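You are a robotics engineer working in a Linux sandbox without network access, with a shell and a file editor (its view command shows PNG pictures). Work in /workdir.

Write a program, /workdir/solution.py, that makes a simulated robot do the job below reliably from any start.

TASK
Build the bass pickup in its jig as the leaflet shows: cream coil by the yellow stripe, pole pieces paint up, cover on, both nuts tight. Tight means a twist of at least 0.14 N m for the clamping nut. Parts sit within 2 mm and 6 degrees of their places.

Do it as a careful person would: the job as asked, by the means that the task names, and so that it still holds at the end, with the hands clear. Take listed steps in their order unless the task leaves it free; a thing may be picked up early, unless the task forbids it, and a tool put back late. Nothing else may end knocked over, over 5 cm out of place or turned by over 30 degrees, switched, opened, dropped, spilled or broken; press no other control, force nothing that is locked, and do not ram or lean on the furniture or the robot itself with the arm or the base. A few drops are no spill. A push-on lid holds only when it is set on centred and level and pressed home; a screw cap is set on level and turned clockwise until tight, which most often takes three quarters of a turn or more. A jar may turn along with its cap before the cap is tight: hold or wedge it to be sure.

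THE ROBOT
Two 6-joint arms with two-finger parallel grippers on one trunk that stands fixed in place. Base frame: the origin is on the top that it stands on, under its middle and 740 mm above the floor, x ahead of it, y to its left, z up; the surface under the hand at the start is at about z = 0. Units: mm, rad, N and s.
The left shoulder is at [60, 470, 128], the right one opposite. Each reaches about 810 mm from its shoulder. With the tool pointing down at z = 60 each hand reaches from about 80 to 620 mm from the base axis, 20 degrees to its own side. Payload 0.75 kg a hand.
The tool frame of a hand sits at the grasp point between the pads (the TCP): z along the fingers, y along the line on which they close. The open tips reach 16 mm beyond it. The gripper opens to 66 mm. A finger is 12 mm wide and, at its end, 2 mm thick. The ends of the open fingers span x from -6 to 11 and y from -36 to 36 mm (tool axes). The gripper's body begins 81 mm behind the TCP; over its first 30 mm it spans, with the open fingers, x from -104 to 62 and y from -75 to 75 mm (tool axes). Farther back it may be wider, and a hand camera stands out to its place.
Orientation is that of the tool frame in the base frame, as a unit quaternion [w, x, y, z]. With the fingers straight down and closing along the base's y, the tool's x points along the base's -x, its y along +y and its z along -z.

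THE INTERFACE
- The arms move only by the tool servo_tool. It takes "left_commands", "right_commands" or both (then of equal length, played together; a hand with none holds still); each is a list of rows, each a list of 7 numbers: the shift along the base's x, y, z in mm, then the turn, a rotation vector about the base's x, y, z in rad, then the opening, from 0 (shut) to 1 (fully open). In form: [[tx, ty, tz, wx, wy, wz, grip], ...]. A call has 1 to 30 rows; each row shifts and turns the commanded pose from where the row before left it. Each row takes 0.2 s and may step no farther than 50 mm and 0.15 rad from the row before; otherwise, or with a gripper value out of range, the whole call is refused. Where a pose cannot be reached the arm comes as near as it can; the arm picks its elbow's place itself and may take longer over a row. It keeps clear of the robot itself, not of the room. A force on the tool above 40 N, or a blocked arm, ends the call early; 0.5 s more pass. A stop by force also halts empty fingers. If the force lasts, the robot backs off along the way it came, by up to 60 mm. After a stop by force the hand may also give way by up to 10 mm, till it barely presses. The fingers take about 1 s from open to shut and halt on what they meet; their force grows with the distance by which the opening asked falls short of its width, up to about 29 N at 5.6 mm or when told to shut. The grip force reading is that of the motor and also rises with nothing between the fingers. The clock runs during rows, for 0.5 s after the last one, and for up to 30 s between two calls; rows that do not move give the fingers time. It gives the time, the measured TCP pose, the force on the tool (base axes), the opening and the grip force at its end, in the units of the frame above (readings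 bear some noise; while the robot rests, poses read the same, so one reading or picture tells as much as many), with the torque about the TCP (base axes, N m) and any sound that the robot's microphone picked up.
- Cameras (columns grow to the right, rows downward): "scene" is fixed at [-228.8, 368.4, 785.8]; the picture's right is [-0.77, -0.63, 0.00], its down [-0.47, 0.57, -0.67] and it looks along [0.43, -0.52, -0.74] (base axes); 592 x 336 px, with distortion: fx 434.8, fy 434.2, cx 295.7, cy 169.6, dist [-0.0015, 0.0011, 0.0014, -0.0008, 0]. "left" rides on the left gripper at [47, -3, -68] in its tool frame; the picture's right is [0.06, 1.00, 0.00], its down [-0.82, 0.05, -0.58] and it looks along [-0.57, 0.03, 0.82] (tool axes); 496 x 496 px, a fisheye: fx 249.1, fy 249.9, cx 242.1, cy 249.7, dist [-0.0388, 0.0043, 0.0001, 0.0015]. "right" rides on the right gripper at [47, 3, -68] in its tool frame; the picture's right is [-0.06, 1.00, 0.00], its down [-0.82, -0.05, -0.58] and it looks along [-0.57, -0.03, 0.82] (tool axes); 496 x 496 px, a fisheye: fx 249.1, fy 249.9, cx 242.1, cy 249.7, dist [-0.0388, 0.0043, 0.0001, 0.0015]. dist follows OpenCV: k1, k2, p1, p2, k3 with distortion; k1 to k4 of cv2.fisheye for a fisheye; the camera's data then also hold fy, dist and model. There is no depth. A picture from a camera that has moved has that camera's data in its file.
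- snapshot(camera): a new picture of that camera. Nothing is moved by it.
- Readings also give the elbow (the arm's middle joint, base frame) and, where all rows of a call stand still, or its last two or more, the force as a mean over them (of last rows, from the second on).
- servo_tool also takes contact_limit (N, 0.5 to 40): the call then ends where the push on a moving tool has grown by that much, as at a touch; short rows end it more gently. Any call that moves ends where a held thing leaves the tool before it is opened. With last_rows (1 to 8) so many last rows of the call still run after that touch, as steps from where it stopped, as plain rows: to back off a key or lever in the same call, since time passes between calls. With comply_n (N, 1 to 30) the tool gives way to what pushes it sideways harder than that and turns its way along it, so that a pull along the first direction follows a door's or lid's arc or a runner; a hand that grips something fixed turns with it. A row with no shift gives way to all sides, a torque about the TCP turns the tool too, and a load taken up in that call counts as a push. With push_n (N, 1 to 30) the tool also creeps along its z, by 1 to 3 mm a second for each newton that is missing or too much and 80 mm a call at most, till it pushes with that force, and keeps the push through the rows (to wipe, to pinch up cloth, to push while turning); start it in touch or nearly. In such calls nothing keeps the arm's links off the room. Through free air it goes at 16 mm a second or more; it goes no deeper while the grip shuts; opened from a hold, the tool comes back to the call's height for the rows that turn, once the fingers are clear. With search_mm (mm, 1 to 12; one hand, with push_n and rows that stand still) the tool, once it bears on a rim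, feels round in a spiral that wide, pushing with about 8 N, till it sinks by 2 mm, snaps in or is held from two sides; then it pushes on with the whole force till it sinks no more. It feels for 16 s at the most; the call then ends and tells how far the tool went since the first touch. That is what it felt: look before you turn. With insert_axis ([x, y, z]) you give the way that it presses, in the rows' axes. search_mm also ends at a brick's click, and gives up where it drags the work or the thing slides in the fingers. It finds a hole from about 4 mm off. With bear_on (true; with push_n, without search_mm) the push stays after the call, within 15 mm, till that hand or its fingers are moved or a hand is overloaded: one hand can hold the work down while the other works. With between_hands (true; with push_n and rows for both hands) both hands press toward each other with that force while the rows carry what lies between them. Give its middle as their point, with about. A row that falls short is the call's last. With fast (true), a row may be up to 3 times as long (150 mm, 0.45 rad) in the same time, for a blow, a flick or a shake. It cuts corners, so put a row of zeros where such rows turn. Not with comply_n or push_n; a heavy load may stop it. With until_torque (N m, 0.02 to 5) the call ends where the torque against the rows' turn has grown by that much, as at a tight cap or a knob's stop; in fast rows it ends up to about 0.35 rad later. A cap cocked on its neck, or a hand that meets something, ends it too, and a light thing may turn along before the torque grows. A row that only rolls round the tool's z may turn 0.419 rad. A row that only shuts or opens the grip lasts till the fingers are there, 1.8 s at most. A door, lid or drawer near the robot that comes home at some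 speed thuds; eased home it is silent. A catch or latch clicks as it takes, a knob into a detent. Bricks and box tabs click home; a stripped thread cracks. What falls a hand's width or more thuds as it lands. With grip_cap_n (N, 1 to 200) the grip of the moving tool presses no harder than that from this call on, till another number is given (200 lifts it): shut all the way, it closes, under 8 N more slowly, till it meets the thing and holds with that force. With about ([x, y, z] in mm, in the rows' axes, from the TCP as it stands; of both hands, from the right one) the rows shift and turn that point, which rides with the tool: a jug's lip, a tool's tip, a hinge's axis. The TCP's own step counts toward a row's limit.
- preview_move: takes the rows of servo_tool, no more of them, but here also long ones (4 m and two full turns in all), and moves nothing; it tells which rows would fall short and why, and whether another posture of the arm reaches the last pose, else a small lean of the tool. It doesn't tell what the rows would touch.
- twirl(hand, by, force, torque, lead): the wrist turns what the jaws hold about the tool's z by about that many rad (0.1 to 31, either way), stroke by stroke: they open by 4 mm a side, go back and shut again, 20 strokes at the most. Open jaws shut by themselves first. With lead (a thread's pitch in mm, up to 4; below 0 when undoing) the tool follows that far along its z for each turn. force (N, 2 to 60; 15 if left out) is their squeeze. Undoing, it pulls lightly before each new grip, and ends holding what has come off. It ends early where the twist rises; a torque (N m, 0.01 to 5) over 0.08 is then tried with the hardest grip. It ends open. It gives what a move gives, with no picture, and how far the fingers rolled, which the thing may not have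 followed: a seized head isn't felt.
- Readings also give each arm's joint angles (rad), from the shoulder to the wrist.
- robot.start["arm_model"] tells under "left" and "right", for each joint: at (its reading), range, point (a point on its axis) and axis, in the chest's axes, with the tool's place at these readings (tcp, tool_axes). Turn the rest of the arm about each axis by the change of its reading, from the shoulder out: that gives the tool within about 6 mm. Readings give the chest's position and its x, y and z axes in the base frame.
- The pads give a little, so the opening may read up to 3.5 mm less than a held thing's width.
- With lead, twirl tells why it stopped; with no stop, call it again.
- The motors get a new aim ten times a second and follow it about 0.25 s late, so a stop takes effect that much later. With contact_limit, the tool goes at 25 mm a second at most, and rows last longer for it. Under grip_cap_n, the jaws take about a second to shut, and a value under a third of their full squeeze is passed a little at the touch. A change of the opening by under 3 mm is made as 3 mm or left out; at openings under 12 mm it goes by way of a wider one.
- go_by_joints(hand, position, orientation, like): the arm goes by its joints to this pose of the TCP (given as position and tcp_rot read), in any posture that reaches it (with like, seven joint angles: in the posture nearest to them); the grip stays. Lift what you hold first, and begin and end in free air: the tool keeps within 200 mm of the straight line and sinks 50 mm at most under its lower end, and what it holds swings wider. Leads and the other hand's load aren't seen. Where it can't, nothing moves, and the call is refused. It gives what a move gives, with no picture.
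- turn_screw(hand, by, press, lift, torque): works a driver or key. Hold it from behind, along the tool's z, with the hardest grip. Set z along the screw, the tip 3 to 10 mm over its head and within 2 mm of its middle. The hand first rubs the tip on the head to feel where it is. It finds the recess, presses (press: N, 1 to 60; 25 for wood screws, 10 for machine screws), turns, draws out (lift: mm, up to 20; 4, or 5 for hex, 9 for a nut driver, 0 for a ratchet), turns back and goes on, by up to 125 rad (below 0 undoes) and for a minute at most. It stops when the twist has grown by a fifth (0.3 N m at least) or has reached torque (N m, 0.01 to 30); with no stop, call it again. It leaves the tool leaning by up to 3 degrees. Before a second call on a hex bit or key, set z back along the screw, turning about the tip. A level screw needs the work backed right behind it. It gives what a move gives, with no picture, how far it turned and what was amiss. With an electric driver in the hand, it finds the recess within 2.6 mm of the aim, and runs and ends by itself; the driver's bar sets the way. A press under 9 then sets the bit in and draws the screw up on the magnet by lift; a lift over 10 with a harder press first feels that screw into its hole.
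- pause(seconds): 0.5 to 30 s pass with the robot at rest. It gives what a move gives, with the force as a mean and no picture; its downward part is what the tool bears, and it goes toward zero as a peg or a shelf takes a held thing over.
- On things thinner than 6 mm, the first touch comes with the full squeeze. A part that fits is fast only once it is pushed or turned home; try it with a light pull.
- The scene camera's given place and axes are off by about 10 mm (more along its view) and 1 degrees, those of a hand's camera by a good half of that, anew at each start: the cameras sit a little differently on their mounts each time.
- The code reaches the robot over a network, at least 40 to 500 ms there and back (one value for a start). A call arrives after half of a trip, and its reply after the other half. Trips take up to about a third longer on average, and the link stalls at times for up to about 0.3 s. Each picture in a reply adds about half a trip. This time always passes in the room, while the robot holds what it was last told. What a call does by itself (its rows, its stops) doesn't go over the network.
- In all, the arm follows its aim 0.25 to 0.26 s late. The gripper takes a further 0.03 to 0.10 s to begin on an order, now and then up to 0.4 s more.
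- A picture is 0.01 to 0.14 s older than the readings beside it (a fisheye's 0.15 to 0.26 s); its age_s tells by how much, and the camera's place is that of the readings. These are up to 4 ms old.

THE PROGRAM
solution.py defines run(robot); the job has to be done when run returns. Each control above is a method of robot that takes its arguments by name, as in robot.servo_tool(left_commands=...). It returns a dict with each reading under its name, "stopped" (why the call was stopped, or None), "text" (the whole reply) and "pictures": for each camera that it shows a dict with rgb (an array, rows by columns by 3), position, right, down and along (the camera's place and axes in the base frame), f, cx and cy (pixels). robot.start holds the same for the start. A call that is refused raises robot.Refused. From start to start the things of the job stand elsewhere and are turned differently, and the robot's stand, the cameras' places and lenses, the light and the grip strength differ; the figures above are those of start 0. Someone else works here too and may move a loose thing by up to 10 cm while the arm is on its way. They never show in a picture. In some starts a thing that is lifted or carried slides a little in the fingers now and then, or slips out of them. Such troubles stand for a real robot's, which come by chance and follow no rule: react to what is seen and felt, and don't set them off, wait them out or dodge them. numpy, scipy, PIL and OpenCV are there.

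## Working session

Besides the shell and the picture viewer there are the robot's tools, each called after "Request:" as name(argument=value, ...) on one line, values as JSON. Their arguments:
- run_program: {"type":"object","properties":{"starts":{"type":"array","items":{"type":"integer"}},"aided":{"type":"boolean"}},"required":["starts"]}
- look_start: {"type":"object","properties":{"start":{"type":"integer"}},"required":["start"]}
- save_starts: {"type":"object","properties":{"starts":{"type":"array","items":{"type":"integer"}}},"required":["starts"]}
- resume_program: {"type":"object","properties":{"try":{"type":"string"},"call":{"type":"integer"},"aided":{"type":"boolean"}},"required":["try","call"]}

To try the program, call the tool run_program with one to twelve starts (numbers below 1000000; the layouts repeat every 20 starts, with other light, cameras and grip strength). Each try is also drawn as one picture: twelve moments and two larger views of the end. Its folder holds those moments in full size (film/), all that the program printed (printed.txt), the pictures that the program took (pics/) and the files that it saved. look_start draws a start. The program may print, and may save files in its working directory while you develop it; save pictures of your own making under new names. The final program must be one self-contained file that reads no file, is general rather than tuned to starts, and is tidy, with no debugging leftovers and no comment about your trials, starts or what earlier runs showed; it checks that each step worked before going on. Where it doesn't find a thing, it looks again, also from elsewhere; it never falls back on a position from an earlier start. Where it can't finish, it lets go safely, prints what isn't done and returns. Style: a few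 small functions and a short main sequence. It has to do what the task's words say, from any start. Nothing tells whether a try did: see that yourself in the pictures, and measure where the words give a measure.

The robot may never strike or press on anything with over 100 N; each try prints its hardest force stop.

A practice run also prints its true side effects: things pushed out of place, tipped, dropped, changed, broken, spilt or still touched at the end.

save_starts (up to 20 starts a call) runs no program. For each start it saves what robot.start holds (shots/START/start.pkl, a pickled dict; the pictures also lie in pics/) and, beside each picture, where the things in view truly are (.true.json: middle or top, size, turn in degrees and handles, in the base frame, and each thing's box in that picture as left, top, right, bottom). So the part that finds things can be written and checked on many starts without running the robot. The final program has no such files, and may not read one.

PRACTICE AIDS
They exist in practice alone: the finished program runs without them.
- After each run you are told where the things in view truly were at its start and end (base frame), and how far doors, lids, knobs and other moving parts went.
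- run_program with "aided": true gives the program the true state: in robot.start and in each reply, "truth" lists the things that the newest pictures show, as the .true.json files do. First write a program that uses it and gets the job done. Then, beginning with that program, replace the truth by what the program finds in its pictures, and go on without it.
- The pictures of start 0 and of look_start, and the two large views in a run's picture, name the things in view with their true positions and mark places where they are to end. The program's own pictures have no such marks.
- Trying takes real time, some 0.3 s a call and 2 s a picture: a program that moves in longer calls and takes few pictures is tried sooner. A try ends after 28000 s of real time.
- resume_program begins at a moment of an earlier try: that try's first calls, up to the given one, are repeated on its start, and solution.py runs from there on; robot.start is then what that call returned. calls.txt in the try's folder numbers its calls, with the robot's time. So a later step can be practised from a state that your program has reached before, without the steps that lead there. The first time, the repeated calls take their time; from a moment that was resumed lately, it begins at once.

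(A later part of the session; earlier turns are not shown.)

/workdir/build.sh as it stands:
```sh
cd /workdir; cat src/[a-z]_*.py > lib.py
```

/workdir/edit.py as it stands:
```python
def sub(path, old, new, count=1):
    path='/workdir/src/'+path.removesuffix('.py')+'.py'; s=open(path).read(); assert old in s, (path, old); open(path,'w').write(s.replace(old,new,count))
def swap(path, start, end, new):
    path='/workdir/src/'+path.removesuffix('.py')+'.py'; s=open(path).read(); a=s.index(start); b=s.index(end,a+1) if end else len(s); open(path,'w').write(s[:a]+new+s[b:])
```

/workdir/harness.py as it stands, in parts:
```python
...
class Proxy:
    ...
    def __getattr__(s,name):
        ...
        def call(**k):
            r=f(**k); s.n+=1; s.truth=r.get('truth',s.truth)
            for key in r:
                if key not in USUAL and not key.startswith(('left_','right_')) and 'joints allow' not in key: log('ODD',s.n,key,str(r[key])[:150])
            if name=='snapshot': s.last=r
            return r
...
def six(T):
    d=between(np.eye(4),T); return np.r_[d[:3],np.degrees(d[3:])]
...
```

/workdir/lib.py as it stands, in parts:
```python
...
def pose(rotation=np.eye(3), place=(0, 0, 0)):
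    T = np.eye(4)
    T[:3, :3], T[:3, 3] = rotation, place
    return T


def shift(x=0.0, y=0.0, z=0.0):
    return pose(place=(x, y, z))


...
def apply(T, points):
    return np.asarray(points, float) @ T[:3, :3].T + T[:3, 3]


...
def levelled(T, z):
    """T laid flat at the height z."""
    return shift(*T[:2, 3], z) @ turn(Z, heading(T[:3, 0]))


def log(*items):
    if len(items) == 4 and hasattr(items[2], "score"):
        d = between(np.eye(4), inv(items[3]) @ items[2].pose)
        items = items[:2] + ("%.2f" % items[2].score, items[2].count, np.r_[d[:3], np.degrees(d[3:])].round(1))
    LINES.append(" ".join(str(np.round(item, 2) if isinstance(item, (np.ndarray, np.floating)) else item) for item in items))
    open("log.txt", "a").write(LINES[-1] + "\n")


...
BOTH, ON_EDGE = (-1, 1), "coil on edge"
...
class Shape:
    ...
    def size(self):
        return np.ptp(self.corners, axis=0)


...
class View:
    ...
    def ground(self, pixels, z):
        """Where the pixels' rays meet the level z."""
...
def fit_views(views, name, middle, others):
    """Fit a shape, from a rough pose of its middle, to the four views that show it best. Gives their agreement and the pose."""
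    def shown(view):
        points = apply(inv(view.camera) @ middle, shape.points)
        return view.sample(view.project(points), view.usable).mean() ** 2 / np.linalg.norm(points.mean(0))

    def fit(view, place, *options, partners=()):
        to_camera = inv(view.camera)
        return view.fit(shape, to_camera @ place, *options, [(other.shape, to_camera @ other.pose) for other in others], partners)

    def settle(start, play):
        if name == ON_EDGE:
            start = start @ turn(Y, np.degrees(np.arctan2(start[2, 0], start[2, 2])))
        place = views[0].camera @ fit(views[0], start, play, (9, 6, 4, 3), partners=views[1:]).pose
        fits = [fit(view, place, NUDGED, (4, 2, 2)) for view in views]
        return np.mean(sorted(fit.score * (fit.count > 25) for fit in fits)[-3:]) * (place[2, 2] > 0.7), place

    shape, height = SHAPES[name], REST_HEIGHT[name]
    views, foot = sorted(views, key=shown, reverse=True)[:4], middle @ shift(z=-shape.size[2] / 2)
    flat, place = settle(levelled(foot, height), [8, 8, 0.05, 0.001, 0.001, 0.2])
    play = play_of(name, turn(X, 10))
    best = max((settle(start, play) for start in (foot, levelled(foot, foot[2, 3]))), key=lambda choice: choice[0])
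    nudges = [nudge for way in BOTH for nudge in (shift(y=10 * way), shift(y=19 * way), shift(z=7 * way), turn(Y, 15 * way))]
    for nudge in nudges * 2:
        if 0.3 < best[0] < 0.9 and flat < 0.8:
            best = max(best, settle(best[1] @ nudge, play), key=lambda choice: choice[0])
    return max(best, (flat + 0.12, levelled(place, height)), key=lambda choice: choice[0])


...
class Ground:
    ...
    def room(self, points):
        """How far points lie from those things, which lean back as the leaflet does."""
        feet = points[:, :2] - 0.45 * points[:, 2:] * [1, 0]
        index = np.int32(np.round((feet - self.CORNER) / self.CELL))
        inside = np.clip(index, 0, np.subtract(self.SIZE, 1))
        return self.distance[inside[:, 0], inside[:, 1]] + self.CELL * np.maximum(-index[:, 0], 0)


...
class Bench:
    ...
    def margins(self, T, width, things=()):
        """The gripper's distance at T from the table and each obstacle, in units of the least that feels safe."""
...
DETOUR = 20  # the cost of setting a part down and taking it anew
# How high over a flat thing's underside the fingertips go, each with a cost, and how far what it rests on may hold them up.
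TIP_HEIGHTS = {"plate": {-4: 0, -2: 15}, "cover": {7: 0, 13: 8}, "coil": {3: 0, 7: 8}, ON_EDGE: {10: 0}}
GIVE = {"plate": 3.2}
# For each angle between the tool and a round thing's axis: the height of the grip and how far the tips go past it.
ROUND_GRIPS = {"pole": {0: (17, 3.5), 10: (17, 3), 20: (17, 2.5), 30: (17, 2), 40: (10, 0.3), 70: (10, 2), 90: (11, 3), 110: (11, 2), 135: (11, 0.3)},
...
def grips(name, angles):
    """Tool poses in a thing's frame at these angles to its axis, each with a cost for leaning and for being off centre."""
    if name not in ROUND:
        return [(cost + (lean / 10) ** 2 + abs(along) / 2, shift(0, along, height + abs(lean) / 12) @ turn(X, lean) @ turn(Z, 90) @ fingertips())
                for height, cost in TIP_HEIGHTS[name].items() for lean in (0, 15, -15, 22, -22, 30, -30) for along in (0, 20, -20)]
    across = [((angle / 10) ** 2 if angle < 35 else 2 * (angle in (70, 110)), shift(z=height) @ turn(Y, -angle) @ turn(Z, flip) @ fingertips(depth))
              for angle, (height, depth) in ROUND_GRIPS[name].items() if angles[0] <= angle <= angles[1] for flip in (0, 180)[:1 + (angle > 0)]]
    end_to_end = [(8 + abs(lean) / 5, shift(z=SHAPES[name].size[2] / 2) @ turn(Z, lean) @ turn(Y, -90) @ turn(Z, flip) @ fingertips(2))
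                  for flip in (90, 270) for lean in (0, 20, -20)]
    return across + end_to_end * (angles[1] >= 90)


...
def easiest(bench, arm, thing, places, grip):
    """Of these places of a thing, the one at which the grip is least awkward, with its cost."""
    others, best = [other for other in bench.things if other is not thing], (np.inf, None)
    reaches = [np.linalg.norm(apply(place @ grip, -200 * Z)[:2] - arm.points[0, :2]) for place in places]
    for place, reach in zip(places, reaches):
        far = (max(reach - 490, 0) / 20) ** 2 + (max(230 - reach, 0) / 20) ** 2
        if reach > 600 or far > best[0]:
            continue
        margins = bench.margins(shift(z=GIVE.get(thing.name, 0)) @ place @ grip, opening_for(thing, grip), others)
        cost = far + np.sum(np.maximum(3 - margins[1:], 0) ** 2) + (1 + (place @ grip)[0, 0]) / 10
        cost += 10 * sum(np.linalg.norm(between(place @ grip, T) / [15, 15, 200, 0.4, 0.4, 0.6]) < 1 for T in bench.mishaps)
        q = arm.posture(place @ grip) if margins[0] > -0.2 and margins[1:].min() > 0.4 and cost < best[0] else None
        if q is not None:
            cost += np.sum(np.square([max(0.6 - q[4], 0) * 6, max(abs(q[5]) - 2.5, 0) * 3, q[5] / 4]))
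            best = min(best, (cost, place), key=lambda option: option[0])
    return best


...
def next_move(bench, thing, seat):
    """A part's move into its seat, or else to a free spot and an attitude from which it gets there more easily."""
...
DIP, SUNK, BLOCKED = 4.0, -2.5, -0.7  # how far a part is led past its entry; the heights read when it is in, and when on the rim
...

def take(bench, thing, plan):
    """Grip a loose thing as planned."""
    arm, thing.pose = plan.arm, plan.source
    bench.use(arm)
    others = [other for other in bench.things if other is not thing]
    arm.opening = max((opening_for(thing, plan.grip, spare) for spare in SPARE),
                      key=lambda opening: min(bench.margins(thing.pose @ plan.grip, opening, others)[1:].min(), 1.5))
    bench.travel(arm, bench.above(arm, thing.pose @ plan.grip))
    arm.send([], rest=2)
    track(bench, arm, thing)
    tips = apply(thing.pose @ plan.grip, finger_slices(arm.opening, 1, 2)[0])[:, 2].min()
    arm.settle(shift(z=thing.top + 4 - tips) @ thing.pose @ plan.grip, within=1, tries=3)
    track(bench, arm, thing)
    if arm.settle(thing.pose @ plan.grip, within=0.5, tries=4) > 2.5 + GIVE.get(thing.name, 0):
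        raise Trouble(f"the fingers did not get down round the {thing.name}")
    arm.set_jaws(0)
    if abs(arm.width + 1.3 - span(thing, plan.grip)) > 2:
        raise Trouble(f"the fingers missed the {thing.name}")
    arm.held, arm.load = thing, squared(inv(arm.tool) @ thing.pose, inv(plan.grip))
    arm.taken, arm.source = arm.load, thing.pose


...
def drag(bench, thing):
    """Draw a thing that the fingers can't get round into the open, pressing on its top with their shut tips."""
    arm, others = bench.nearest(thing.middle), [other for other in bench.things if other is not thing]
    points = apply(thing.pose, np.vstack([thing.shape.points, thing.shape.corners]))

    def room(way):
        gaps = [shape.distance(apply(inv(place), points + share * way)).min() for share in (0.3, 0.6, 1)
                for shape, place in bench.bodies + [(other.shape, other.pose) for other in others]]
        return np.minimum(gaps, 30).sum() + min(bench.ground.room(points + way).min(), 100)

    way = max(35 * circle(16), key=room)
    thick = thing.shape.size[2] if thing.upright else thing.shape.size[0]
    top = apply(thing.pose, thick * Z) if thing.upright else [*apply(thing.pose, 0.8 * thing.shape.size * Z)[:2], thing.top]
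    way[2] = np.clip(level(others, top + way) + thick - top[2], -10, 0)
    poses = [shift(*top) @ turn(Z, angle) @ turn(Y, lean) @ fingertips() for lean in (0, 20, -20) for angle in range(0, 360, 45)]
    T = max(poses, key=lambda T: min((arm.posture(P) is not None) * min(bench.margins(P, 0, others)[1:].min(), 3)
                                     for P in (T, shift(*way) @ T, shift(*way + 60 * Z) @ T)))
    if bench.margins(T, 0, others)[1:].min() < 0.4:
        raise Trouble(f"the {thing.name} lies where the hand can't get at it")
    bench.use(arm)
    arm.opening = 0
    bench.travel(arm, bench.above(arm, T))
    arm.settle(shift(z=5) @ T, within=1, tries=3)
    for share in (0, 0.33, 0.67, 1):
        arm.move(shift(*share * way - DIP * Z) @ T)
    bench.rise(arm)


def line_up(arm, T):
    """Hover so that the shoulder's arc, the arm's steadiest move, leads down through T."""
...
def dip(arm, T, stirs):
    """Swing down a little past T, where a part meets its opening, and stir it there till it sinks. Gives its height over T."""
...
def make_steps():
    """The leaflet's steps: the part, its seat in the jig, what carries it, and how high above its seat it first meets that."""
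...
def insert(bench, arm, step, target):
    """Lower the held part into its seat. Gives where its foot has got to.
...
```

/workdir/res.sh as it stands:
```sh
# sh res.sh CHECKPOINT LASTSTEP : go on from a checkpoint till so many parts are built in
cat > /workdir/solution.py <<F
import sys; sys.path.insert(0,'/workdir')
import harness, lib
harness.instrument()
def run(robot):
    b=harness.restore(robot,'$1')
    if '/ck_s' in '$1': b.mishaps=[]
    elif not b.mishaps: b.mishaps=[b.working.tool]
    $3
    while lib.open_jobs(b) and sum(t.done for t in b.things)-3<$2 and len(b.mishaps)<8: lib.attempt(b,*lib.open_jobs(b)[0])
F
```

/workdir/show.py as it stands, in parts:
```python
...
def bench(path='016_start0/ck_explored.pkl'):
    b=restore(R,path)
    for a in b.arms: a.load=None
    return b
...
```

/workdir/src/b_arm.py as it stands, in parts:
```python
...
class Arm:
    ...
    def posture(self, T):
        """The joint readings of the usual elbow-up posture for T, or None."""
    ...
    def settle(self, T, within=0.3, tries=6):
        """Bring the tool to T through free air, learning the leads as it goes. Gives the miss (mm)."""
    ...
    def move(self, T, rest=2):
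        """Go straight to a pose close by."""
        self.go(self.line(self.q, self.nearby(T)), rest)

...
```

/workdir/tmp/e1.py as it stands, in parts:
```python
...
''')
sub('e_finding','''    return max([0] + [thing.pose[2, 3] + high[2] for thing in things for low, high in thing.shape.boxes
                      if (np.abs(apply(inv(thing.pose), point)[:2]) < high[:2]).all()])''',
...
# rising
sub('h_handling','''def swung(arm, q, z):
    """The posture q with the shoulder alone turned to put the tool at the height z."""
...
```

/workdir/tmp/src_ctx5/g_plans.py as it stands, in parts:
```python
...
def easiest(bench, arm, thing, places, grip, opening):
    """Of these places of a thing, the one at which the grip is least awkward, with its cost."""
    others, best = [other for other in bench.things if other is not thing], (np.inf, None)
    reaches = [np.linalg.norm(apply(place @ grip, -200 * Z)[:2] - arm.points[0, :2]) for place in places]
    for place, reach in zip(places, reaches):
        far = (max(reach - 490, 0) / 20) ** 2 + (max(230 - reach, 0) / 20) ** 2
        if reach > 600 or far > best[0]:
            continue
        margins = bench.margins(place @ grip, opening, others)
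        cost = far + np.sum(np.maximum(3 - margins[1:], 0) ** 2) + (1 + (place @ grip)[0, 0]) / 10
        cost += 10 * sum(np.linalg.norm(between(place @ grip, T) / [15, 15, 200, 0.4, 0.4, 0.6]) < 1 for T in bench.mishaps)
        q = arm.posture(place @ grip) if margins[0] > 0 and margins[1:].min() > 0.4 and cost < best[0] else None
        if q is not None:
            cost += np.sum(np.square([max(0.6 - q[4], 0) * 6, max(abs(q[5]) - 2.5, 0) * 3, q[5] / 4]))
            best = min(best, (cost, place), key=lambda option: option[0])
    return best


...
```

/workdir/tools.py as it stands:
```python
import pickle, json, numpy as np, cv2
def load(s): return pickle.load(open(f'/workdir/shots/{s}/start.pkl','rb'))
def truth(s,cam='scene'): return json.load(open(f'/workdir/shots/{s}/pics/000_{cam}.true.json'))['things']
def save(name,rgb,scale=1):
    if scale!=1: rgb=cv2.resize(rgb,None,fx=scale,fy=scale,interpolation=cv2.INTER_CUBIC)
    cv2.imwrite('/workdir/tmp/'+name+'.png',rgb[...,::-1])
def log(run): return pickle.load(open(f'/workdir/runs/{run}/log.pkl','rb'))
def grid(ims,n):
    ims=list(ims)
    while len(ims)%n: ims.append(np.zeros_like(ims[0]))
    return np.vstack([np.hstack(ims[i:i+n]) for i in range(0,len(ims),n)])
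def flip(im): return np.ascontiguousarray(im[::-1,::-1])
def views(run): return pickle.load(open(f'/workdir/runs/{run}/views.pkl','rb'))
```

```bash
cd /workdir && grep -v "^ \[\|   round\|   flat\|   off\|seated\|STOCK\|filled\|  lower" runs/067_start0/log.txt | cut -c1-170 | head -130
```

```text
FETCH plate left 3.5 [232.45 183.62  15.  ] [0. 0. 1.] to [263.23 -50.8   28.  ] lean 15
[0] track plate 0.89 143 [-0.3  0.4 -0.2  0.1 -0.  -0. ]
[1] track plate 0.81 121 [-0.4  0.   0.3 -0.1 -0.  -0.1]
[2] load plate 0.84 112 [-0.   0.2  0.3  0.  -0.  -0.1]
VARIANT 0 4 200
[3] track plate 0.85 136 [ 0.6 -0.7 -0.2  0.1  0.  -0.2]
[4] track plate 0.81 129 [-0.  -0.  -0.1  0.2 -0.  -0. ]
  lined up 6 [-0.1   0.26] 3.62
down [-0.08 -0.12 -0.28  0.13  0.09  0.41] [-6.3, 3.7, 11.5]
shut [ 0.    0.59 -0.14 -0.1   0.14  0.41] 56.2 [-3.1, 3.8, 16.7]
[5] load plate 0.78 119 [-0.   0.1 -0.5  0.3 -0.   0.2]
[6] load plate 0.78 119 [-0.1  0.1 -0.5  0.3  0.   0.2]
[7] load plate 0.78 119 [-0.1  0.  -0.5  0.3 -0.   0.2]
[8] load plate 0.78 118 [-0.   0.1 -0.5  0.3  0.   0.2]
HELD [   2.89    0.05   16.64 -126.86  127.26   -0.49] 56.2
[9] load plate 0.78 119 [-0.   0.1 -0.5  0.3  0.   0.2]
VARIANT 0 7 200
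[10] track plate 0.89 142 [-0.1 -0.1 -0.2  0.1 -0.   0.4]
[11] track plate 0.81 129 [ 0.1  0.3 -0.1  0.2  0.  -0.1]
  lined up 2 [-0.05  0.05] 3.4
down [-0.17 -0.06 -0.37  0.02 -0.08  0.12] [-10.2, 5.0, 19.3]
shut [-0.1  -0.   -0.29 -0.04  0.09  0.05] 56.5 [-7.8, 3.8, 21.2]
[12] load plate 0.80 121 [-0.  -0.  -0.4  0.4  0.   0. ]
[13] load plate 0.77 117 [-0.1  0.1 -0.4  0.3 -0.   0. ]
[14] load plate 0.80 122 [-0.1  0.1 -0.3  0.3 -0.   0. ]
[15] load plate 0.79 120 [-0.1  0.  -0.3  0.4 -0.   0. ]
HELD [   3.06    0.06   16.65 -127.01  127.09   -0.49] 56.2
[16] load plate 0.78 119 [-0.1  0.1 -0.3  0.3 -0.   0. ]
VARIANT 15 4 200
[17] track plate 0.84 134 [-0.1  0.2 -0.4 -0.1  0.  -0.2]
[18] track plate 0.79 120 [ 0.1  0.5  0.2 -0.1  0.   0. ]
  lined up 2 [-0.26 -0.06] 3.41
down [-0.19 -0.32 -0.46  0.07  0.11  0.34] [-7.9, 3.8, 11.8]
shut [-0.4  -0.79 -0.42 -0.06  0.04  0.17] 56.2 [-6.1, 3.8, 13.7]
[19] load plate 0.83 116 [-0.1  0.3 -0.3  0.   0.   0.1]
[20] load plate 0.83 116 [-0.1  0.3 -0.3  0.  -0.   0.1]
[21] load plate 0.82 115 [-0.1  0.3 -0.3  0.  -0.   0.1]
[22] load plate 0.82 115 [-0.1  0.3 -0.3 -0.  -0.   0.1]
HELD [   3.5     0.07   18.01  119.2  -119.38  -15.66] 56.2
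[23] load plate 0.82 115 [-0.1  0.3 -0.3 -0.   0.   0.1]
VARIANT 15 7 200
[24] track plate 0.84 134 [ 0.1 -0.7 -0.4 -0.1  0.   0. ]
[25] track plate 0.82 127 [ 0.   0.5  0.2 -0.   0.  -0. ]
  lined up 3 [-0.01  0.05] 3.85
down [-0.41  0.05 -0.43  0.04  0.03  0.04] [-12.3, 5.2, 20.3]
ODD 245 stops so far 1, the hardest at 40 N
ODD 245 stopped in row 1 (left hand) the force on the tool passed its limit at 40 N (the readings are from after the stop); the commanded pose is now the measured one
STOP left [333.34 317.29  18.16] stopped in row 1 (left hand): the force on the tool passed its limit at 40 N (the readings are from after the stop); the commanded pose i
ODD 246 stops so far 1, the hardest at 40 N
ODD 247 stops so far 1, the hardest at 40 N
shut [-0.58 -1.22 -0.79  0.01 -0.11 -0.11] 56.2 [0.1, 2.0, -0.3]
ODD 248 stops so far 1, the hardest at 40 N
[26] load plate 0.82 115 [-0.1  0.7  0.   0.  -0.   0.1]
ODD 250 stops so far 1, the hardest at 40 N
ODD 251 stops so far 1, the hardest at 40 N
ODD 252 stops so far 1, the hardest at 40 N
ODD 253 stops so far 1, the hardest at 40 N
ODD 254 stops so far 1, the hardest at 40 N
ODD 255 stops so far 1, the hardest at 40 N
[27] load plate 0.82 115 [-0.1  0.7  0.   0.  -0.   0.1]
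ODD 257 stops so far 1, the hardest at 40 N
ODD 258 stops so far 1, the hardest at 40 N
ODD 259 stops so far 1, the hardest at 40 N
ODD 260 stops so far 1, the hardest at 40 N
ODD 261 stops so far 1, the hardest at 40 N
ODD 262 stops so far 1, the hardest at 40 N
ODD 263 stops so far 1, the hardest at 40 N
[28] load plate 0.83 116 [-0.1  0.7  0.  -0.  -0.   0.1]
ODD 265 stops so far 1, the hardest at 40 N
ODD 266 stops so far 1, the hardest at 40 N
ODD 267 stops so far 1, the hardest at 40 N
ODD 268 stops so far 1, the hardest at 40 N
ODD 269 stops so far 1, the hardest at 40 N
ODD 270 stops so far 1, the hardest at 40 N
[29] load plate 0.84 117 [-0.1  0.6  0.1 -0.1  0.   0.1]
HELD [   3.29    0.07   18.09  119.02 -119.27  -15.89] 56.2
ODD 272 stops so far 1, the hardest at 40 N
ODD 273 stops so far 1, the hardest at 40 N
[30] load plate 0.85 119 [-0.1  0.7  0.1 -0.1  0.   0.1]
ODD 275 stops so far 1, the hardest at 40 N
ODD 276 stops so far 1, the hardest at 40 N
ODD 277 stops so far 1, the hardest at 40 N
ODD 278 stops so far 1, the hardest at 40 N
ODD 279 stops so far 1, the hardest at 40 N
ODD 280 stops so far 1, the hardest at 40 N
ODD 281 stops so far 1, the hardest at 40 N
ODD 282 stops so far 1, the hardest at 40 N
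VARIANT 0 4 12
ODD 283 stops so far 1, the hardest at 40 N
ODD 284 stops so far 1, the hardest at 40 N
ODD 285 stops so far 1, the hardest at 40 N
[31] track plate 0.86 137 [ 0.2 -0.8 -0.2  0.1 -0.  -0.2]
ODD 287 stops so far 1, the hardest at 40 N
[32] track plate 0.81 129 [ 0.1  0.5  0.  -0.1  0.  -0.1]
ODD 289 stops so far 1, the hardest at 40 N
  lined up 1 [-0.29 -0.01] 3.87
ODD 290 stops so far 1, the hardest at 40 N
down [ 0.37 -0.4  -0.42 -0.05  0.24 -0.  ] [-6.2, 2.8, 11.0]
ODD 291 stops so far 1, the hardest at 40 N
ODD 292 stops so far 1, the hardest at 40 N
shut [ 0.35 -1.3  -0.21 -0.11  0.37 -0.11] 56.8 [-7.5, 3.2, 9.9]
ODD 293 stops so far 1, the hardest at 40 N
[33] load plate 0.78 119 [-0.  -0.3 -0.4  0.3 -0.   0.1]
ODD 295 stops so far 1, the hardest at 40 N
ODD 296 stops so far 1, the hardest at 40 N
ODD 297 stops so far 1, the hardest at 40 N
ODD 298 stops so far 1, the hardest at 40 N
[34] load plate 0.76 116 [-0.  -0.3 -0.4  0.3 -0.   0.1]
ODD 300 stops so far 1, the hardest at 40 N
ODD 301 stops so far 1, the hardest at 40 N
ODD 302 stops so far 1, the hardest at 40 N
ODD 303 stops so far 1, the hardest at 40 N
[35] load plate 0.79 120 [-0.  -0.3 -0.4  0.3  0.   0.1]
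ODD 305 stops so far 1, the hardest at 40 N
ODD 306 stops so far 1, the hardest at 40 N
ODD 307 stops so far 1, the hardest at 40 N
ODD 308 stops so far 1, the hardest at 40 N
[36] load plate 0.77 117 [-0.  -0.3 -0.4  0.3  0.   0.1]
HELD [   2.86    0.03   16.63 -126.85  127.01   -0.78] 56.8
ODD 310 stops so far 1, the hardest at 40 N
[37] load plate 0.80 122 [-0.  -0.3 -0.4  0.3 -0.   0.1]
ODD 312 stops so far 1, the hardest at 40 N
ODD 313 stops so far 1, the hardest at 40 N
ODD 314 stops so far 1, the hardest at 40 N
ODD 315 stops so far 1, the hardest at 40 N
ODD 316 stops so far 1, the hardest at 40 N
ODD 317 stops so far 1, the hardest at 40 N
ODD 318 stops so far 1, the hardest at 40 N
ODD 319 stops so far 1, the hardest at 40 N
VARIANT 15 4 12
```

```bash
cd /workdir && sed -i "s/and 'joints allow' not in key/and 'joints allow' not in key and 'so far' not in key/" harness.py; grep  "VARIANT\|HELD\|TROUBLE\|^down\|^shut" runs/067_start0/log.txt | cut -c1-170 | tail -20; grep "load plate" runs/067_start0/log.txt | tail -20 | cut -c1-100; python show.py 066_start7 16,17,49,80,103,126
```

```text
VARIANT 0 4 12
down [ 0.37 -0.4  -0.42 -0.05  0.24 -0.  ] [-6.2, 2.8, 11.0]
shut [ 0.35 -1.3  -0.21 -0.11  0.37 -0.11] 56.8 [-7.5, 3.2, 9.9]
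HELD [   2.86    0.03   16.63 -126.85  127.01   -0.78] 56.8
VARIANT 15 4 12
down [-0.75 -0.11 -0.3  -0.06 -0.2  -0.11] [-6.9, 4.8, 14.0]
shut [-1.04 -1.05 -0.3   0.01 -0.11  0.18] 56.8 [-5.9, 4.4, 13.0]
TROUBLE stopped in row 3 (left hand): the held thing left the tool; the commanded pose is now the measured one
VARIANT 22 7 200
down [-0.46 -0.67 -0.65  0.14 -0.13  0.7 ] [-11.2, 10.5, 22.1]
shut [-1.12 -2.79 -0.42  0.41 -0.3   0.81] 56.5 [-10.9, 4.4, 18.6]
HELD [   4.4     0.05   18.5   114.33 -115.72  -22.44] 56.2
VARIANT 0 2 200
down [ 0.07  0.51 -0.26 -0.01  0.01  0.32] [-3.0, 3.0, 11.3]
shut [-0.22  0.39 -0.25 -0.02  0.08  0.26] 56.2 [-7.0, 4.5, 9.5]
HELD [   3.12    0.09   16.34  127.02 -127.45   -0.07] 56.2
VARIANT -15 7 200
down [-0.39  0.05 -0.77 -0.08 -0.15  0.06] [-6.0, 6.1, 16.9]
shut [-0.37 -1.04 -0.71 -0.05  0.1  -0.04] 56.2 [-7.1, 5.8, 18.2]
TROUBLE stopped in row 5 (left hand): the held thing left the tool; the commanded pose is now the measured one
[29] load plate 0.84 117 [-0.1  0.6  0.1 -0.1  0.   0.1]
[30] load plate 0.85 119 [-0.1  0.7  0.1 -0.1  0.   0.1]
[33] load plate 0.78 119 [-0.  -0.3 -0.4  0.3 -0.   0.1]
[34] load plate 0.76 116 [-0.  -0.3 -0.4  0.3 -0.   0.1]
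[35] load plate 0.79 120 [-0.  -0.3 -0.4  0.3  0.   0.1]
[36] load plate 0.77 117 [-0.  -0.3 -0.4  0.3  0.   0.1]
[37] load plate 0.80 122 [-0.  -0.3 -0.4  0.3 -0.   0.1]
[40] load plate 0.81 111 [-0.   0.2 -0.2 -0.2 -0.  -0.1]
[41] load plate 0.80 109 [-0.1  0.2 -0.2 -0.1 -0.  -0.1]
[42] load plate 0.80 110 [-0.   0.2 -0.2 -0.2 -0.  -0.1]
[49] load plate 0.81 110 [-0.   0.7 -0.1  0.2  0.   0.7]
[50] load plate 0.83 112 [-0.1  0.7 -0.2  0.1 -0.   0.7]
[51] load plate 0.84 112 [-0.1  0.7 -0.2  0.1 -0.   0.7]
[52] load plate 0.84 112 [-0.   0.7 -0.2  0.1  0.   0.7]
[53] load plate 0.84 112 [-0.1  0.7 -0.2  0.1  0.   0.7]
[56] load plate 0.80 122 [-0.1 -0.  -0.1 -0.1  0.   0.2]
[57] load plate 0.80 122 [-0.1  0.1 -0.1 -0.2 -0.   0.2]
[58] load plate 0.82 124 [-0.1  0.  -0.1 -0.2  0.   0.2]
[59] load plate 0.82 125 [-0.1  0.1 -0.1 -0.2  0.   0.2]
[60] load plate 0.82 124 [-0.1  0.1 -0.1 -0.2 -0.   0.2]
```

View /workdir/tmp/s.png

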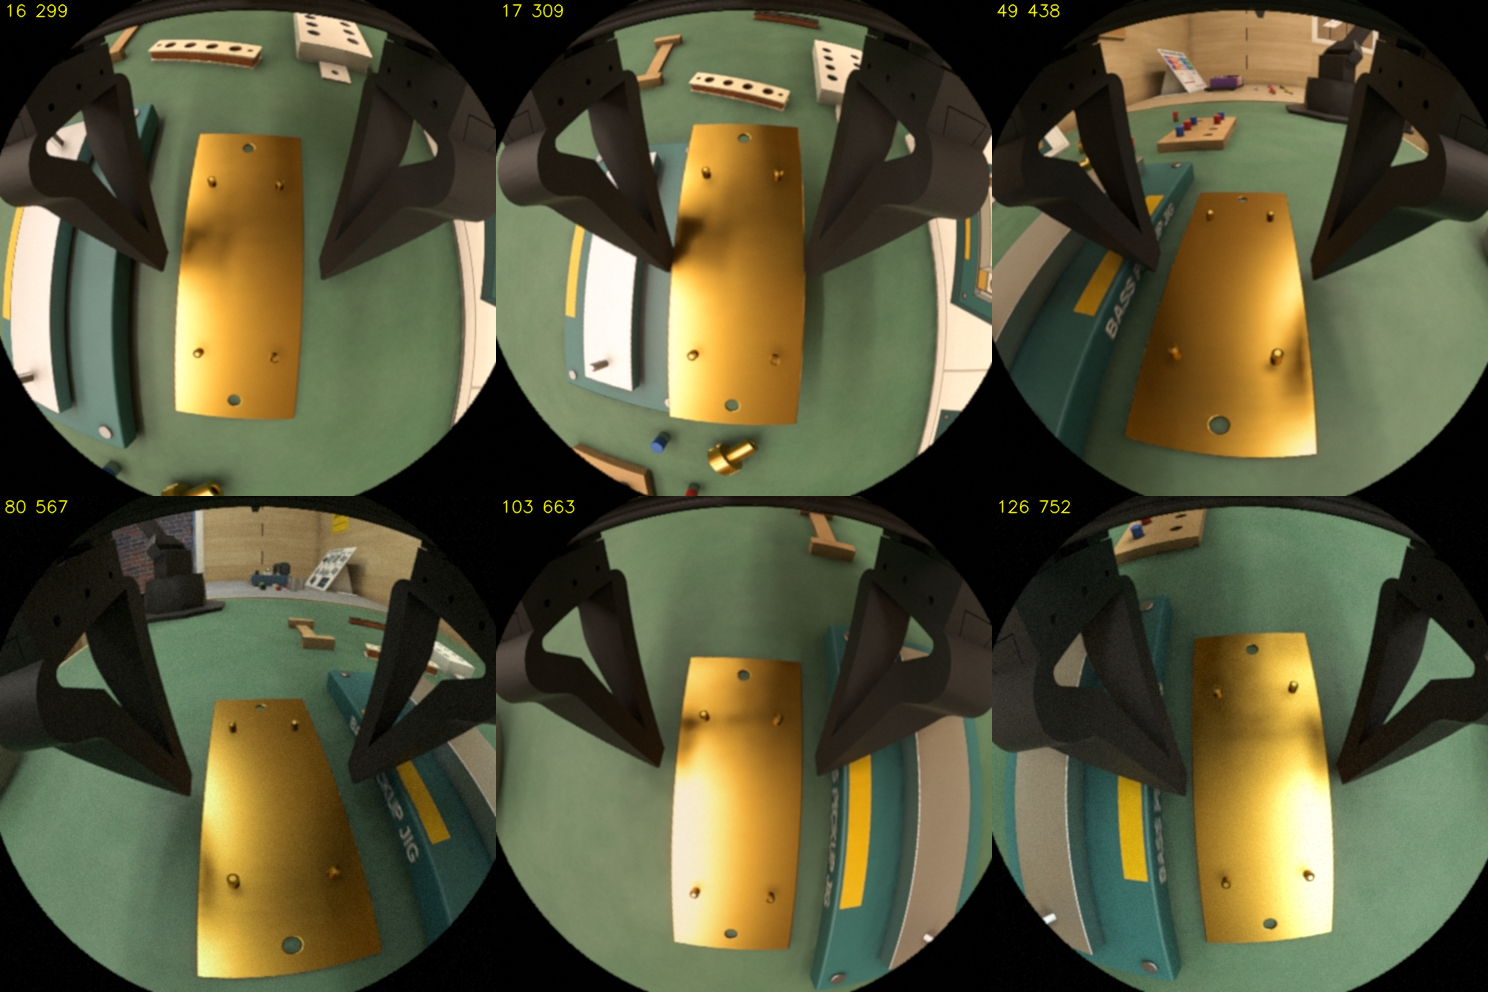

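```bash
cd /workdir && cat > tmp/e3.py <<'E'
import sys; sys.path.insert(0,'/workdir')
from edit import *
swap('g_plans','# How high over a flat','# For each angle','''# How high over a flat thing's underside the fingertips go, each with a cost. Flush with it, only an upright pinch holds.
TIP_HEIGHTS = {"plate": {-4: 0, -2: 15, 0: 25}, "cover": {7: 0, 13: 8}, "coil": {3: 0, 7: 8}, ON_EDGE: {10: 0}}
LEANS = (0, 15, -15, 22, -22, 30, -30)
''')
sub('g_plans','for lean in (0, 15, -15, 22, -22, 30, -30) for along','for lean in (LEANS if height else [0]) for along')
sub('g_plans','bench.margins(shift(z=GIVE.get(thing.name, 0)) @ place @ grip,','bench.margins(place @ grip,')
sub('e_finding','''    return max(best, (flat + 0.12, levelled(place, height)), key=lambda choice: choice[0])''',
'''    if apply(best[1], shape.corners)[:, 2].max() < shape.size[2] + 2.5:
        best = best[0], levelled(best[1], 0)
    return max(best, (flat + 0.12, levelled(place, height)), key=lambda choice: choice[0])''')
sub('h_handling','''    if arm.settle(thing.pose @ plan.grip, within=0.5, tries=4) > 2.5 + GIVE.get(thing.name, 0):
''','''    if reach_down(arm, thing, thing.pose @ plan.grip) > 2.5:
''')
sub('h_handling','''def take(bench, thing, plan):''','''def reach_down(arm, thing, T):
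    """Bring the open fingers round a thing, their tips pressed on the mat if it is that thin. Gives the miss (mm)."""
    if thing.top > 5:
        return arm.settle(T, within=0.5, tries=4)
    line_up(arm, T)
    return dip(arm, T, 0)


def take(bench, thing, plan):''')
sub('h_handling','''        return np.minimum(gaps, 30).sum() + min(bench.ground.room(points + way).min(), 100)
''','''        stretch = np.linalg.norm((thing.middle + way - arm.points[0])[:2])
        return np.minimum(gaps, 30).sum() + min(bench.ground.room(points + way).min(), 100) - max(stretch, 530)
''')
sub('h_handling','''    for share in (0, 0.33, 0.67, 1):
        arm.move(shift(*share * way - DIP * Z) @ T)
''','''    for share in np.linspace(0, 1.5, 6):
        if (arm.tool - T)[:3, 3] @ way < 0.9 * way @ way:
            arm.move(shift(*share * way - DIP * Z) @ T)
            log("  drag", (arm.tool - T)[:3, 3], arm.reply[arm.hand + "_ft_force"])
''')
E
python tmp/e3.py && sh build.sh && cat > tmp/t7.py <<'E'
import sys; sys.path.insert(0,'/workdir')
from show import *
for ck in ('065_start7/ck_t167.pkl','066_start7/ck_t447.pkl','066_start7/ck_t668.pkl'):
    b=bench(ck); b.mishaps=[]
    t=[t for t in b.things if t.kind=='plate']
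    if not t: continue
    t=t[0]
    if t.top<5: t.pose=levelled(t.pose,0)
    m=next_move(b,t,b.jig.pose@make_steps()[0].seat)
    print(t.middle,t.top,m.cost)
    if m.arm: print(m.arm.hand,m.target[:3,3],six(m.grip),b.margins(m.source@m.grip,66,[b.jig]),b.margins(m.source@m.grip,64,[b.jig]))
E
python tmp/t7.py
```

```text
[386.33   3.75   9.83] 21.297807338387514 inf
[227.22  -0.71   1.  ] 2.0 inf
[224.85   0.94   1.  ] 2.0 35.65074135142588
left [316.44  -0.07  28.  ] [   0.      3.     16.    127.28 -127.28   -0.  ] [ 0.   15.22  7.76  7.34 14.43 14.3   0.44] [ 0.   15.22  7.76  7.34 14.43 14.3   0.73]
```

```bash
cd /workdir && cat > tmp/e4.py <<'E'
import sys; sys.path.insert(0,'/workdir')
from edit import *
sub('g_plans','''        q = arm.posture(place @ grip) if margins[0] > -0.2 and margins[1:].min() > 0.4 and cost < best[0] else None
''','''        least = 1.2 if thing.name == "plate" and margins[0] < 0.5 else 0.4
        q = arm.posture(place @ grip) if margins[0] > -0.2 and margins[1:].min() > least and cost < best[0] else None
''')
E
python tmp/e4.py && sh build.sh && sh res.sh 065_start7/ck_t128.pkl 1
```

```text
(no output)
```

Request:
resume_program(try="065_start7", call=128)

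```text
start 7: the program ran to its end; ended at 1435 s after 593 calls; force stops 0; side effects: none; picture: runs/068_start7/film.png
truly, at the start (base frame, mm): pickup baseplate middle [283.0, 235.0, 18.0], turned -90.0 degrees; pickup coil middle [381.0, 165.0, 6.0], turned 162.0 degrees; pole piece middle [362.0, -178.0, 10.0], turned -61.0 degrees; pole piece middle [272.0, -250.0, 14.0], turned -90.0 degrees; pole piece middle [304.0, -220.0, 14.0], turned -90.0 degrees; pole piece middle [365.0, -352.0, 10.0], turned -14.0 degrees; pickup coil middle [436.0, 353.0, 6.0], turned 170.0 degrees; pole piece middle [342.0, -125.0, 10.0], turned -4.0 degrees; pole piece middle [272.0, -280.0, 14.0], turned -90.0 degrees; pole piece middle [304.0, -190.0, 14.0], turned -90.0 degrees; pole piece middle [304.0, -250.0, 14.0], turned -90.0 degrees; pickup cover middle [487.0, 208.0, 10.0], turned -94.0 degrees; clamping nut middle [395.0, -126.0, 11.0], turned 42.0 degrees; clamping nut middle [462.0, -223.0, 11.0], turned -155.0 degrees; leaflet middle [649.0, -71.0, 133.0], turned -87.0 degrees
truly, at the end (base frame, mm): pickup baseplate middle [313.0, 0.0, 32.0], turned -90.0 degrees; pickup coil middle [381.0, 165.0, 6.0], turned 162.0 degrees; pole piece middle [362.0, -178.0, 10.0], turned -61.0 degrees; pole piece middle [272.0, -250.0, 14.0], turned -90.0 degrees; pole piece middle [304.0, -220.0, 14.0], turned -90.0 degrees; pole piece middle [365.0, -352.0, 10.0], turned -14.0 degrees; pickup coil middle [436.0, 353.0, 6.0], turned 170.0 degrees; pole piece middle [342.0, -125.0, 10.0], turned -4.0 degrees; pole piece middle [272.0, -280.0, 14.0], turned -90.0 degrees; pole piece middle [304.0, -190.0, 14.0], turned -90.0 degrees; pole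 piece middle [304.0, -250.0, 14.0], turned -90.0 degrees; pickup cover middle [487.0, 208.0, 10.0], turned -94.0 degrees; clamping nut middle [395.0, -126.0, 11.0], turned 42.0 degrees; clamping nut middle [462.0, -223.0, 11.0], turned -155.0 degrees; leaflet middle [649.0, -71.0, 133.0], turned -87.0 degrees
Mishap on trying to fit a plate: stopped in row 4 (left hand): the held thing left the tool; the commanded pose is now the measured one
Mishap on trying to fit a plate: stopped in row 7 (right hand): the held thing left the tool; the commanded pose is now the measured one
Mishap on trying to fit a plate: the plate slipped out of the fingers
```

```bash
cd /workdir && grep -v "^ \[\|   round\|   flat\|   off\|STOCK\|filled" runs/068_start7/log.txt | cut -c1-170 | head -70
```

```text
checkpoint t128 call 128
[4] seated plate 0.16 20 [ 0.4 -0.1 -0.  -0.4 -0.2  0.1]
[5] seated plate 0.22 33 [-0.2  0.3  1.3  0.9  0.  -0.2]
[6] seated plate 0.31 42 [-0.4 -0.1  0.  -1.9  0.   0.1]
DRAG plate [386.38   1.94  10.07] [ 0.32 -0.    0.95]
  drag [ 2.08 -1.07  1.97] [11.6, -14.5, 14.6]
  drag [7.05 3.94 0.31] [13.1, -20.9, 3.1]
  drag [14.41  8.8  -1.46] [10.1, -17.1, 15.6]
  drag [20.64 15.04 -3.3 ] [11.1, -18.4, 14.3]
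  drag [27.31 24.62 -8.99] [8.7, -15.7, 12.9]
DRAG plate [397.27   9.23   1.  ] [0. 0. 1.]
  drag [ 0.55 -1.18 -0.01] [5.3, -9.4, 12.4]
  drag [ 7.59  5.36 -0.01] [14.0, -20.6, 1.4]
  drag [15.67 14.25  0.1 ] [13.9, -19.8, -0.5]
  drag [21.7  21.11  0.11] [1.2, -2.8, 1.3]
  drag [24.12 23.12 -0.09] [0.7, -7.6, 9.1]
DRAG plate [401.69  13.24   1.  ] [0. 0. 1.]
  drag [0.2  0.09 0.08] [8.9, -13.2, 14.4]
  drag [0.94 0.42 0.15] [-3.2, -3.7, 8.5]
  drag [16.53 12.88  0.22] [11.1, -15.4, -0.9]
  drag [23.37 19.51 -0.01] [14.5, -20.1, -1.4]
  drag [30.23 27.13  0.12] [16.0, -19.2, -0.1]
DRAG plate [402.99  14.28   1.  ] [0. 0. 1.]
  drag [ 0.39 -0.67  0.25] [9.3, -12.0, 13.5]
  drag [ 7.59  6.45 -0.14] [13.3, -19.1, 0.9]
  drag [15.5  14.56  0.12] [16.0, -20.1, 0.4]
  drag [22.05 20.11  0.17] [6.5, -9.8, 0.9]
  drag [23.01 21.43 -0.01] [9.4, -18.1, 10.9]
  drag [33.08 30.24  0.  ] [9.3, -17.1, 10.0]
FETCH plate left 46.6 [414.7   24.02   1.  ] [0. 0. 1.] to [316.44  -0.07  28.  ] lean 0
[39] track plate 0.91 145 [-0.1  0.9 -0.6  0.  -0.  -0.1]
[40] track plate 0.84 135 [ 0.4 -0.4 -0.2  0.1 -0.   0.1]
  lined up 4 [-0.04 -0.13] 1.82
  dip [ 0.4  -0.69  1.23] [-11.5  14.4   3.5]
[41] load plate 0.79 120 [ 0.1 -0.4  0.1 -0.2 -0.   0.4]
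jig jig 0.97 195 [ 0.2  0.4 -0.3  0.  -0.  -0. ]
[42] load plate 0.81 123 [ 0.  -0.6 -0.2  0.3  0.   0.3]
jig jig 0.98 175 [ 0.2  0.2 -0.6  0.1  0.1  0.1]
ODD 337 stopped in row 4 (left hand) the held thing left the tool; the commanded pose is now the measured one
STOP left [310.51   3.41  74.09] stopped in row 4 (left hand): the held thing left the tool; the commanded pose is now the measured one
TROUBLE stopped in row 4 (left hand): the held thing left the tool; the commanded pose is now the measured one
checkpoint t338 call 338
[47] seated plate 0.23 30 [ 0.2 -0.1 -1.2 -0.1  0.2 -0.2]
[48] seated plate 0.28 41 [-0.   0.4  1.   0.9 -0.  -0.3]
[49] seated plate 0.24 32 [ 0.3 -0.1  0.5 -1.3  0.3  0.3]
DRAG plate [246.18   2.06   9.67] [-0.33 -0.01  0.94]
  drag [ 0.41 -1.48  2.81] [1.3, -2.5, 13.0]
  drag [-7.25 -2.38  0.96] [5.6, -12.8, 5.9]
  drag [-15.6   -3.05  -1.1 ] [6.6, -12.2, 14.1]
  drag [-31.37  -2.34  -8.09] [2.9, -7.1, 2.6]
  drag [-39.35  -1.57  -7.83] [6.2, -14.3, -0.3]
DRAG plate [235.64   0.73   1.  ] [0. 0. 1.]
  drag [ 0.21 -1.09  0.51] [1.4, -2.7, 13.5]
  drag [-9.41 -3.47  0.77] [5.9, -15.0, -0.3]
  drag [-21.43  -4.17   0.73] [4.1, -13.9, -1.6]
  drag [-29.86  -2.89   0.76] [5.8, -15.0, 0.0]
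  drag [-42.09  -2.49  -0.92] [4.6, -14.6, -1.4]
DRAG plate [230.64  -0.21   1.  ] [0. 0. 1.]
  drag [0.44 1.45 0.66] [2.3, 5.0, 15.9]
  drag [-7.34  1.22  0.46] [7.7, 14.2, -0.1]
  drag [-18.22   2.12   0.61] [6.7, 14.2, 0.1]
  drag [-31.27   2.43   0.6 ] [3.3, 10.5, -1.5]
  drag [-38.56   1.38   0.66] [5.7, 13.0, 0.0]
FETCH plate right 33.4 [221.66   1.11   1.  ] [0. 0. 1.] to [316.44  -0.07  28.  ] lean 0
[74] track plate 0.89 143 [ 0.5 -0.1 -0.4  0.1  0.  -0.1]
[75] track plate 0.84 134 [ 0.1  0.1 -0.1  0.1  0.1  0. ]
  lined up 4 [ 0.05 -0.35] 3.7
  dip [-0.16  0.21  1.15] [-3.4 -9.6  9.7]
[76] load plate 0.81 122 [ 0.  -0.   0.1  0.3 -0.  -0.1]
jig jig 0.94 144 [ 0.2  0.7 -0.3  0.  -0.  -0.1]
```

```bash
cd /workdir && grep -v "^ \[\|   round\|   flat\|   off\|STOCK\|filled" runs/068_start7/log.txt | cut -c1-170 | tail -n +71; for d in runs/*_start7; do echo $d $(grep -c "left the tool" $d/printed.txt) $(tail -1 $d/calls.txt); done; grep -h "^STOP.*left the tool" runs/0[56]*/log.txt | cut -c1-70 | head -60
```

```text
ODD 505 stopped in row 7 (right hand) the held thing left the tool; the commanded pose is now the measured one
STOP right [376.98  -3.12  73.31] stopped in row 7 (right hand): the held thing left the tool; the commanded pose is now the measured one
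TROUBLE stopped in row 7 (right hand): the held thing left the tool; the commanded pose is now the measured one
checkpoint t506 call 506
[81] seated plate 0.18 23 [-0.1 -0.3  1.5  0.  -0.5 -0.8]
[82] seated plate 0.16 24 [ 0.   0.2  0.3  1.   0.5 -0.3]
[83] seated plate 0.21 33 [-0.1  0.1  2.4 -0.3 -0.5  0.1]
DRAG plate [336.38   0.53  32.34] [0.56 0.   0.83]
  drag [2.8  0.27 1.29] [15.0, -17.7, 13.1]
  drag [ 9.46  5.43 -2.34] [14.8, -19.4, 7.4]
  drag [15.84 12.7  -5.92] [17.1, -22.2, 3.0]
  drag [22.97 20.92 -8.21] [6.0, -7.3, -3.4]
  drag [ 29.36  28.85 -13.32] [-8.4, 9.9, -1.1]
FETCH plate left 18.1 [341.23   3.08  30.65] [0.51 0.01 0.86] to [316.44  -0.07  28.  ] lean 42
[96] track plate 0.84 135 [ 0.9  0.4  1.5 -0.6 -0.4 -0.6]
[97] track plate 0.84 134 [-0.   0.   0.2  0.1  0.2 -0. ]
ODD 608 stopped in row 1 (left hand) the held thing left the tool; the commanded pose is now the measured one
STOP left [233.04   4.62  75.63] stopped in row 1 (left hand): the held thing left the tool; the commanded pose is now the measured one
[98] TROUBLE the plate slipped out of the fingers
checkpoint t610 call 610
[117] seated plate 0.11 11 [ 0.   0.1 -1.   0.1  0.2  0.2]
[118] seated plate 0.27 36 [0.1 0.2 0.9 1.1 0.4 0.1]
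[119] seated plate 0.28 45 [ 0.4  0.1  0.9 -1.3  0.1  0.1]
FETCH plate right 30.7 [212.13   3.01   1.  ] [0. 0. 1.] to [316.44  -0.07  28.  ] lean 0
[120] track plate 0.89 143 [ 0.5 -0.6 -0.6  0.   0.  -0.1]
[121] track plate 0.84 134 [-0.1  0.   0.2  0.2  0.1  0.1]
  lined up 4 [-0.33  0.15] 3.77
  dip [-0.01  0.82  1.15] [ 0.2 -0.3 11. ]
[122] load plate 0.81 122 [-0.1  0.1  0.3  0.2  0.  -0.2]
jig jig 0.92 144 [ 0.2  0.5 -0.2 -0.   0.  -0. ]
[123] load plate 0.81 123 [-0.   0.2  0.4  0.1 -0.  -0.2]
jig jig 0.98 166 [ 0.7  1.4 -0.6 -0.  -0.1  0. ]
[124] load plate 0.85 128 [-0.1 -0.   0.3  0.2 -0.  -0.2]
  lined up 3 [-0.28  0.25] 2.03
  dip [-0.12  0.3  -3.83] [2.1 0.9 4. ]
  lower 7.7 [-0.05 -0.84  4.05]
  lower 2.2 [-0.2  -0.27  1.91]
  lower -2.5 [-0.11 -0.78 -0.51]
[125] seated plate 0.80 123 [-0.3  0.1 -0.3 -0.2  0.5  0.1]
checkpoint s0 call 721
runs/006_start7 0 334 441.3 s servo_tool
runs/008_start7 0 78 153.8 s servo_tool
runs/048_start7 2 927 1981.3 s servo_tool
runs/050_start7 0 230 470.7 s snapshot
runs/065_start7 0 234 465.3 s servo_tool
runs/066_start7 3 757 1524.6 s servo_tool
runs/068_start7 2 721 1434.8 s snapshot
STOP left [233.68 185.01  77.84] stopped in row 4 (left hand): the hel
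STOP left [169.92 208.67  75.21] stopped in row 6 (left hand): the hel
STOP left [414.37   5.97  82.65] stopped in row 4 (left hand): the hel
STOP left [171.    64.33  75.29] stopped in row 3 (left hand): the hel
STOP left [267.23 141.21  76.18] stopped in row 6 (left hand): the hel
STOP left [384.99 355.86  78.75] stopped in row 5 (left hand): the hel
STOP left [288.26   0.6   73.43] stopped in row 8 (left hand): the hel
STOP right [316.83  -8.05  75.24] stopped in row 4 (right hand): the h
STOP right [340.58 -10.88  80.54] stopped in row 4 (right hand): the h
STOP right [ 377.37 -169.04  127.25] stopped in row 6 (right hand): th
STOP right [ 369.75 -319.5   100.64] stopped in row 5 (right hand): th
STOP left [233.75 189.96  77.54] stopped in row 4 (left hand): the hel
STOP right [ 414.31 -238.23  114.37] stopped in row 5 (right hand): th
STOP left [206.    62.53  80.94] stopped in row 8 (left hand): the hel
STOP right [328.01  22.84 102.02] stopped in row 5 (right hand): the h
STOP left [324.92 143.54 104.29] stopped in row 5 (left hand): the hel
STOP left [307.87 215.34  77.91] stopped in row 16 (left hand): the he
STOP right [ 347.59 -275.26  112.34] stopped in row 6 (right hand): th
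STOP right [269.71 -46.44  75.21] stopped in row 4 (right hand): the h
STOP left [358.72 -66.69  62.27] stopped in row 4 (left hand): the hel
STOP left [ 80.64 180.12  75.39] stopped in row 4 (left hand): the hel
STOP right [254.98 -26.77  79.51] stopped in row 4 (right hand): the h
STOP left [159.54 121.95  77.4 ] stopped in row 7 (left hand): the hel
STOP right [ 165.89 -249.29   87.96] stopped in row 5 (right hand): th
STOP right [ 413.89 -238.44  117.03] stopped in row 4 (right hand): th
STOP left [308.97   8.37  69.56] stopped in row 4 (left hand): the hel
STOP left [225.91  -3.59  64.94] stopped in row 4 (left hand): the hel
STOP right [217.21   2.84  63.26] stopped in row 4 (right hand): the h
STOP left [305.61 278.08  82.59] stopped in row 3 (left hand): the hel
STOP left [315.11 279.56  78.82] stopped in row 5 (left hand): the hel
STOP left [310.51   3.41  74.09] stopped in row 4 (left hand): the hel
STOP right [376.98  -3.12  73.31] stopped in row 7 (right hand): the h
STOP left [233.04   4.62  75.63] stopped in row 1 (left hand): the hel
```

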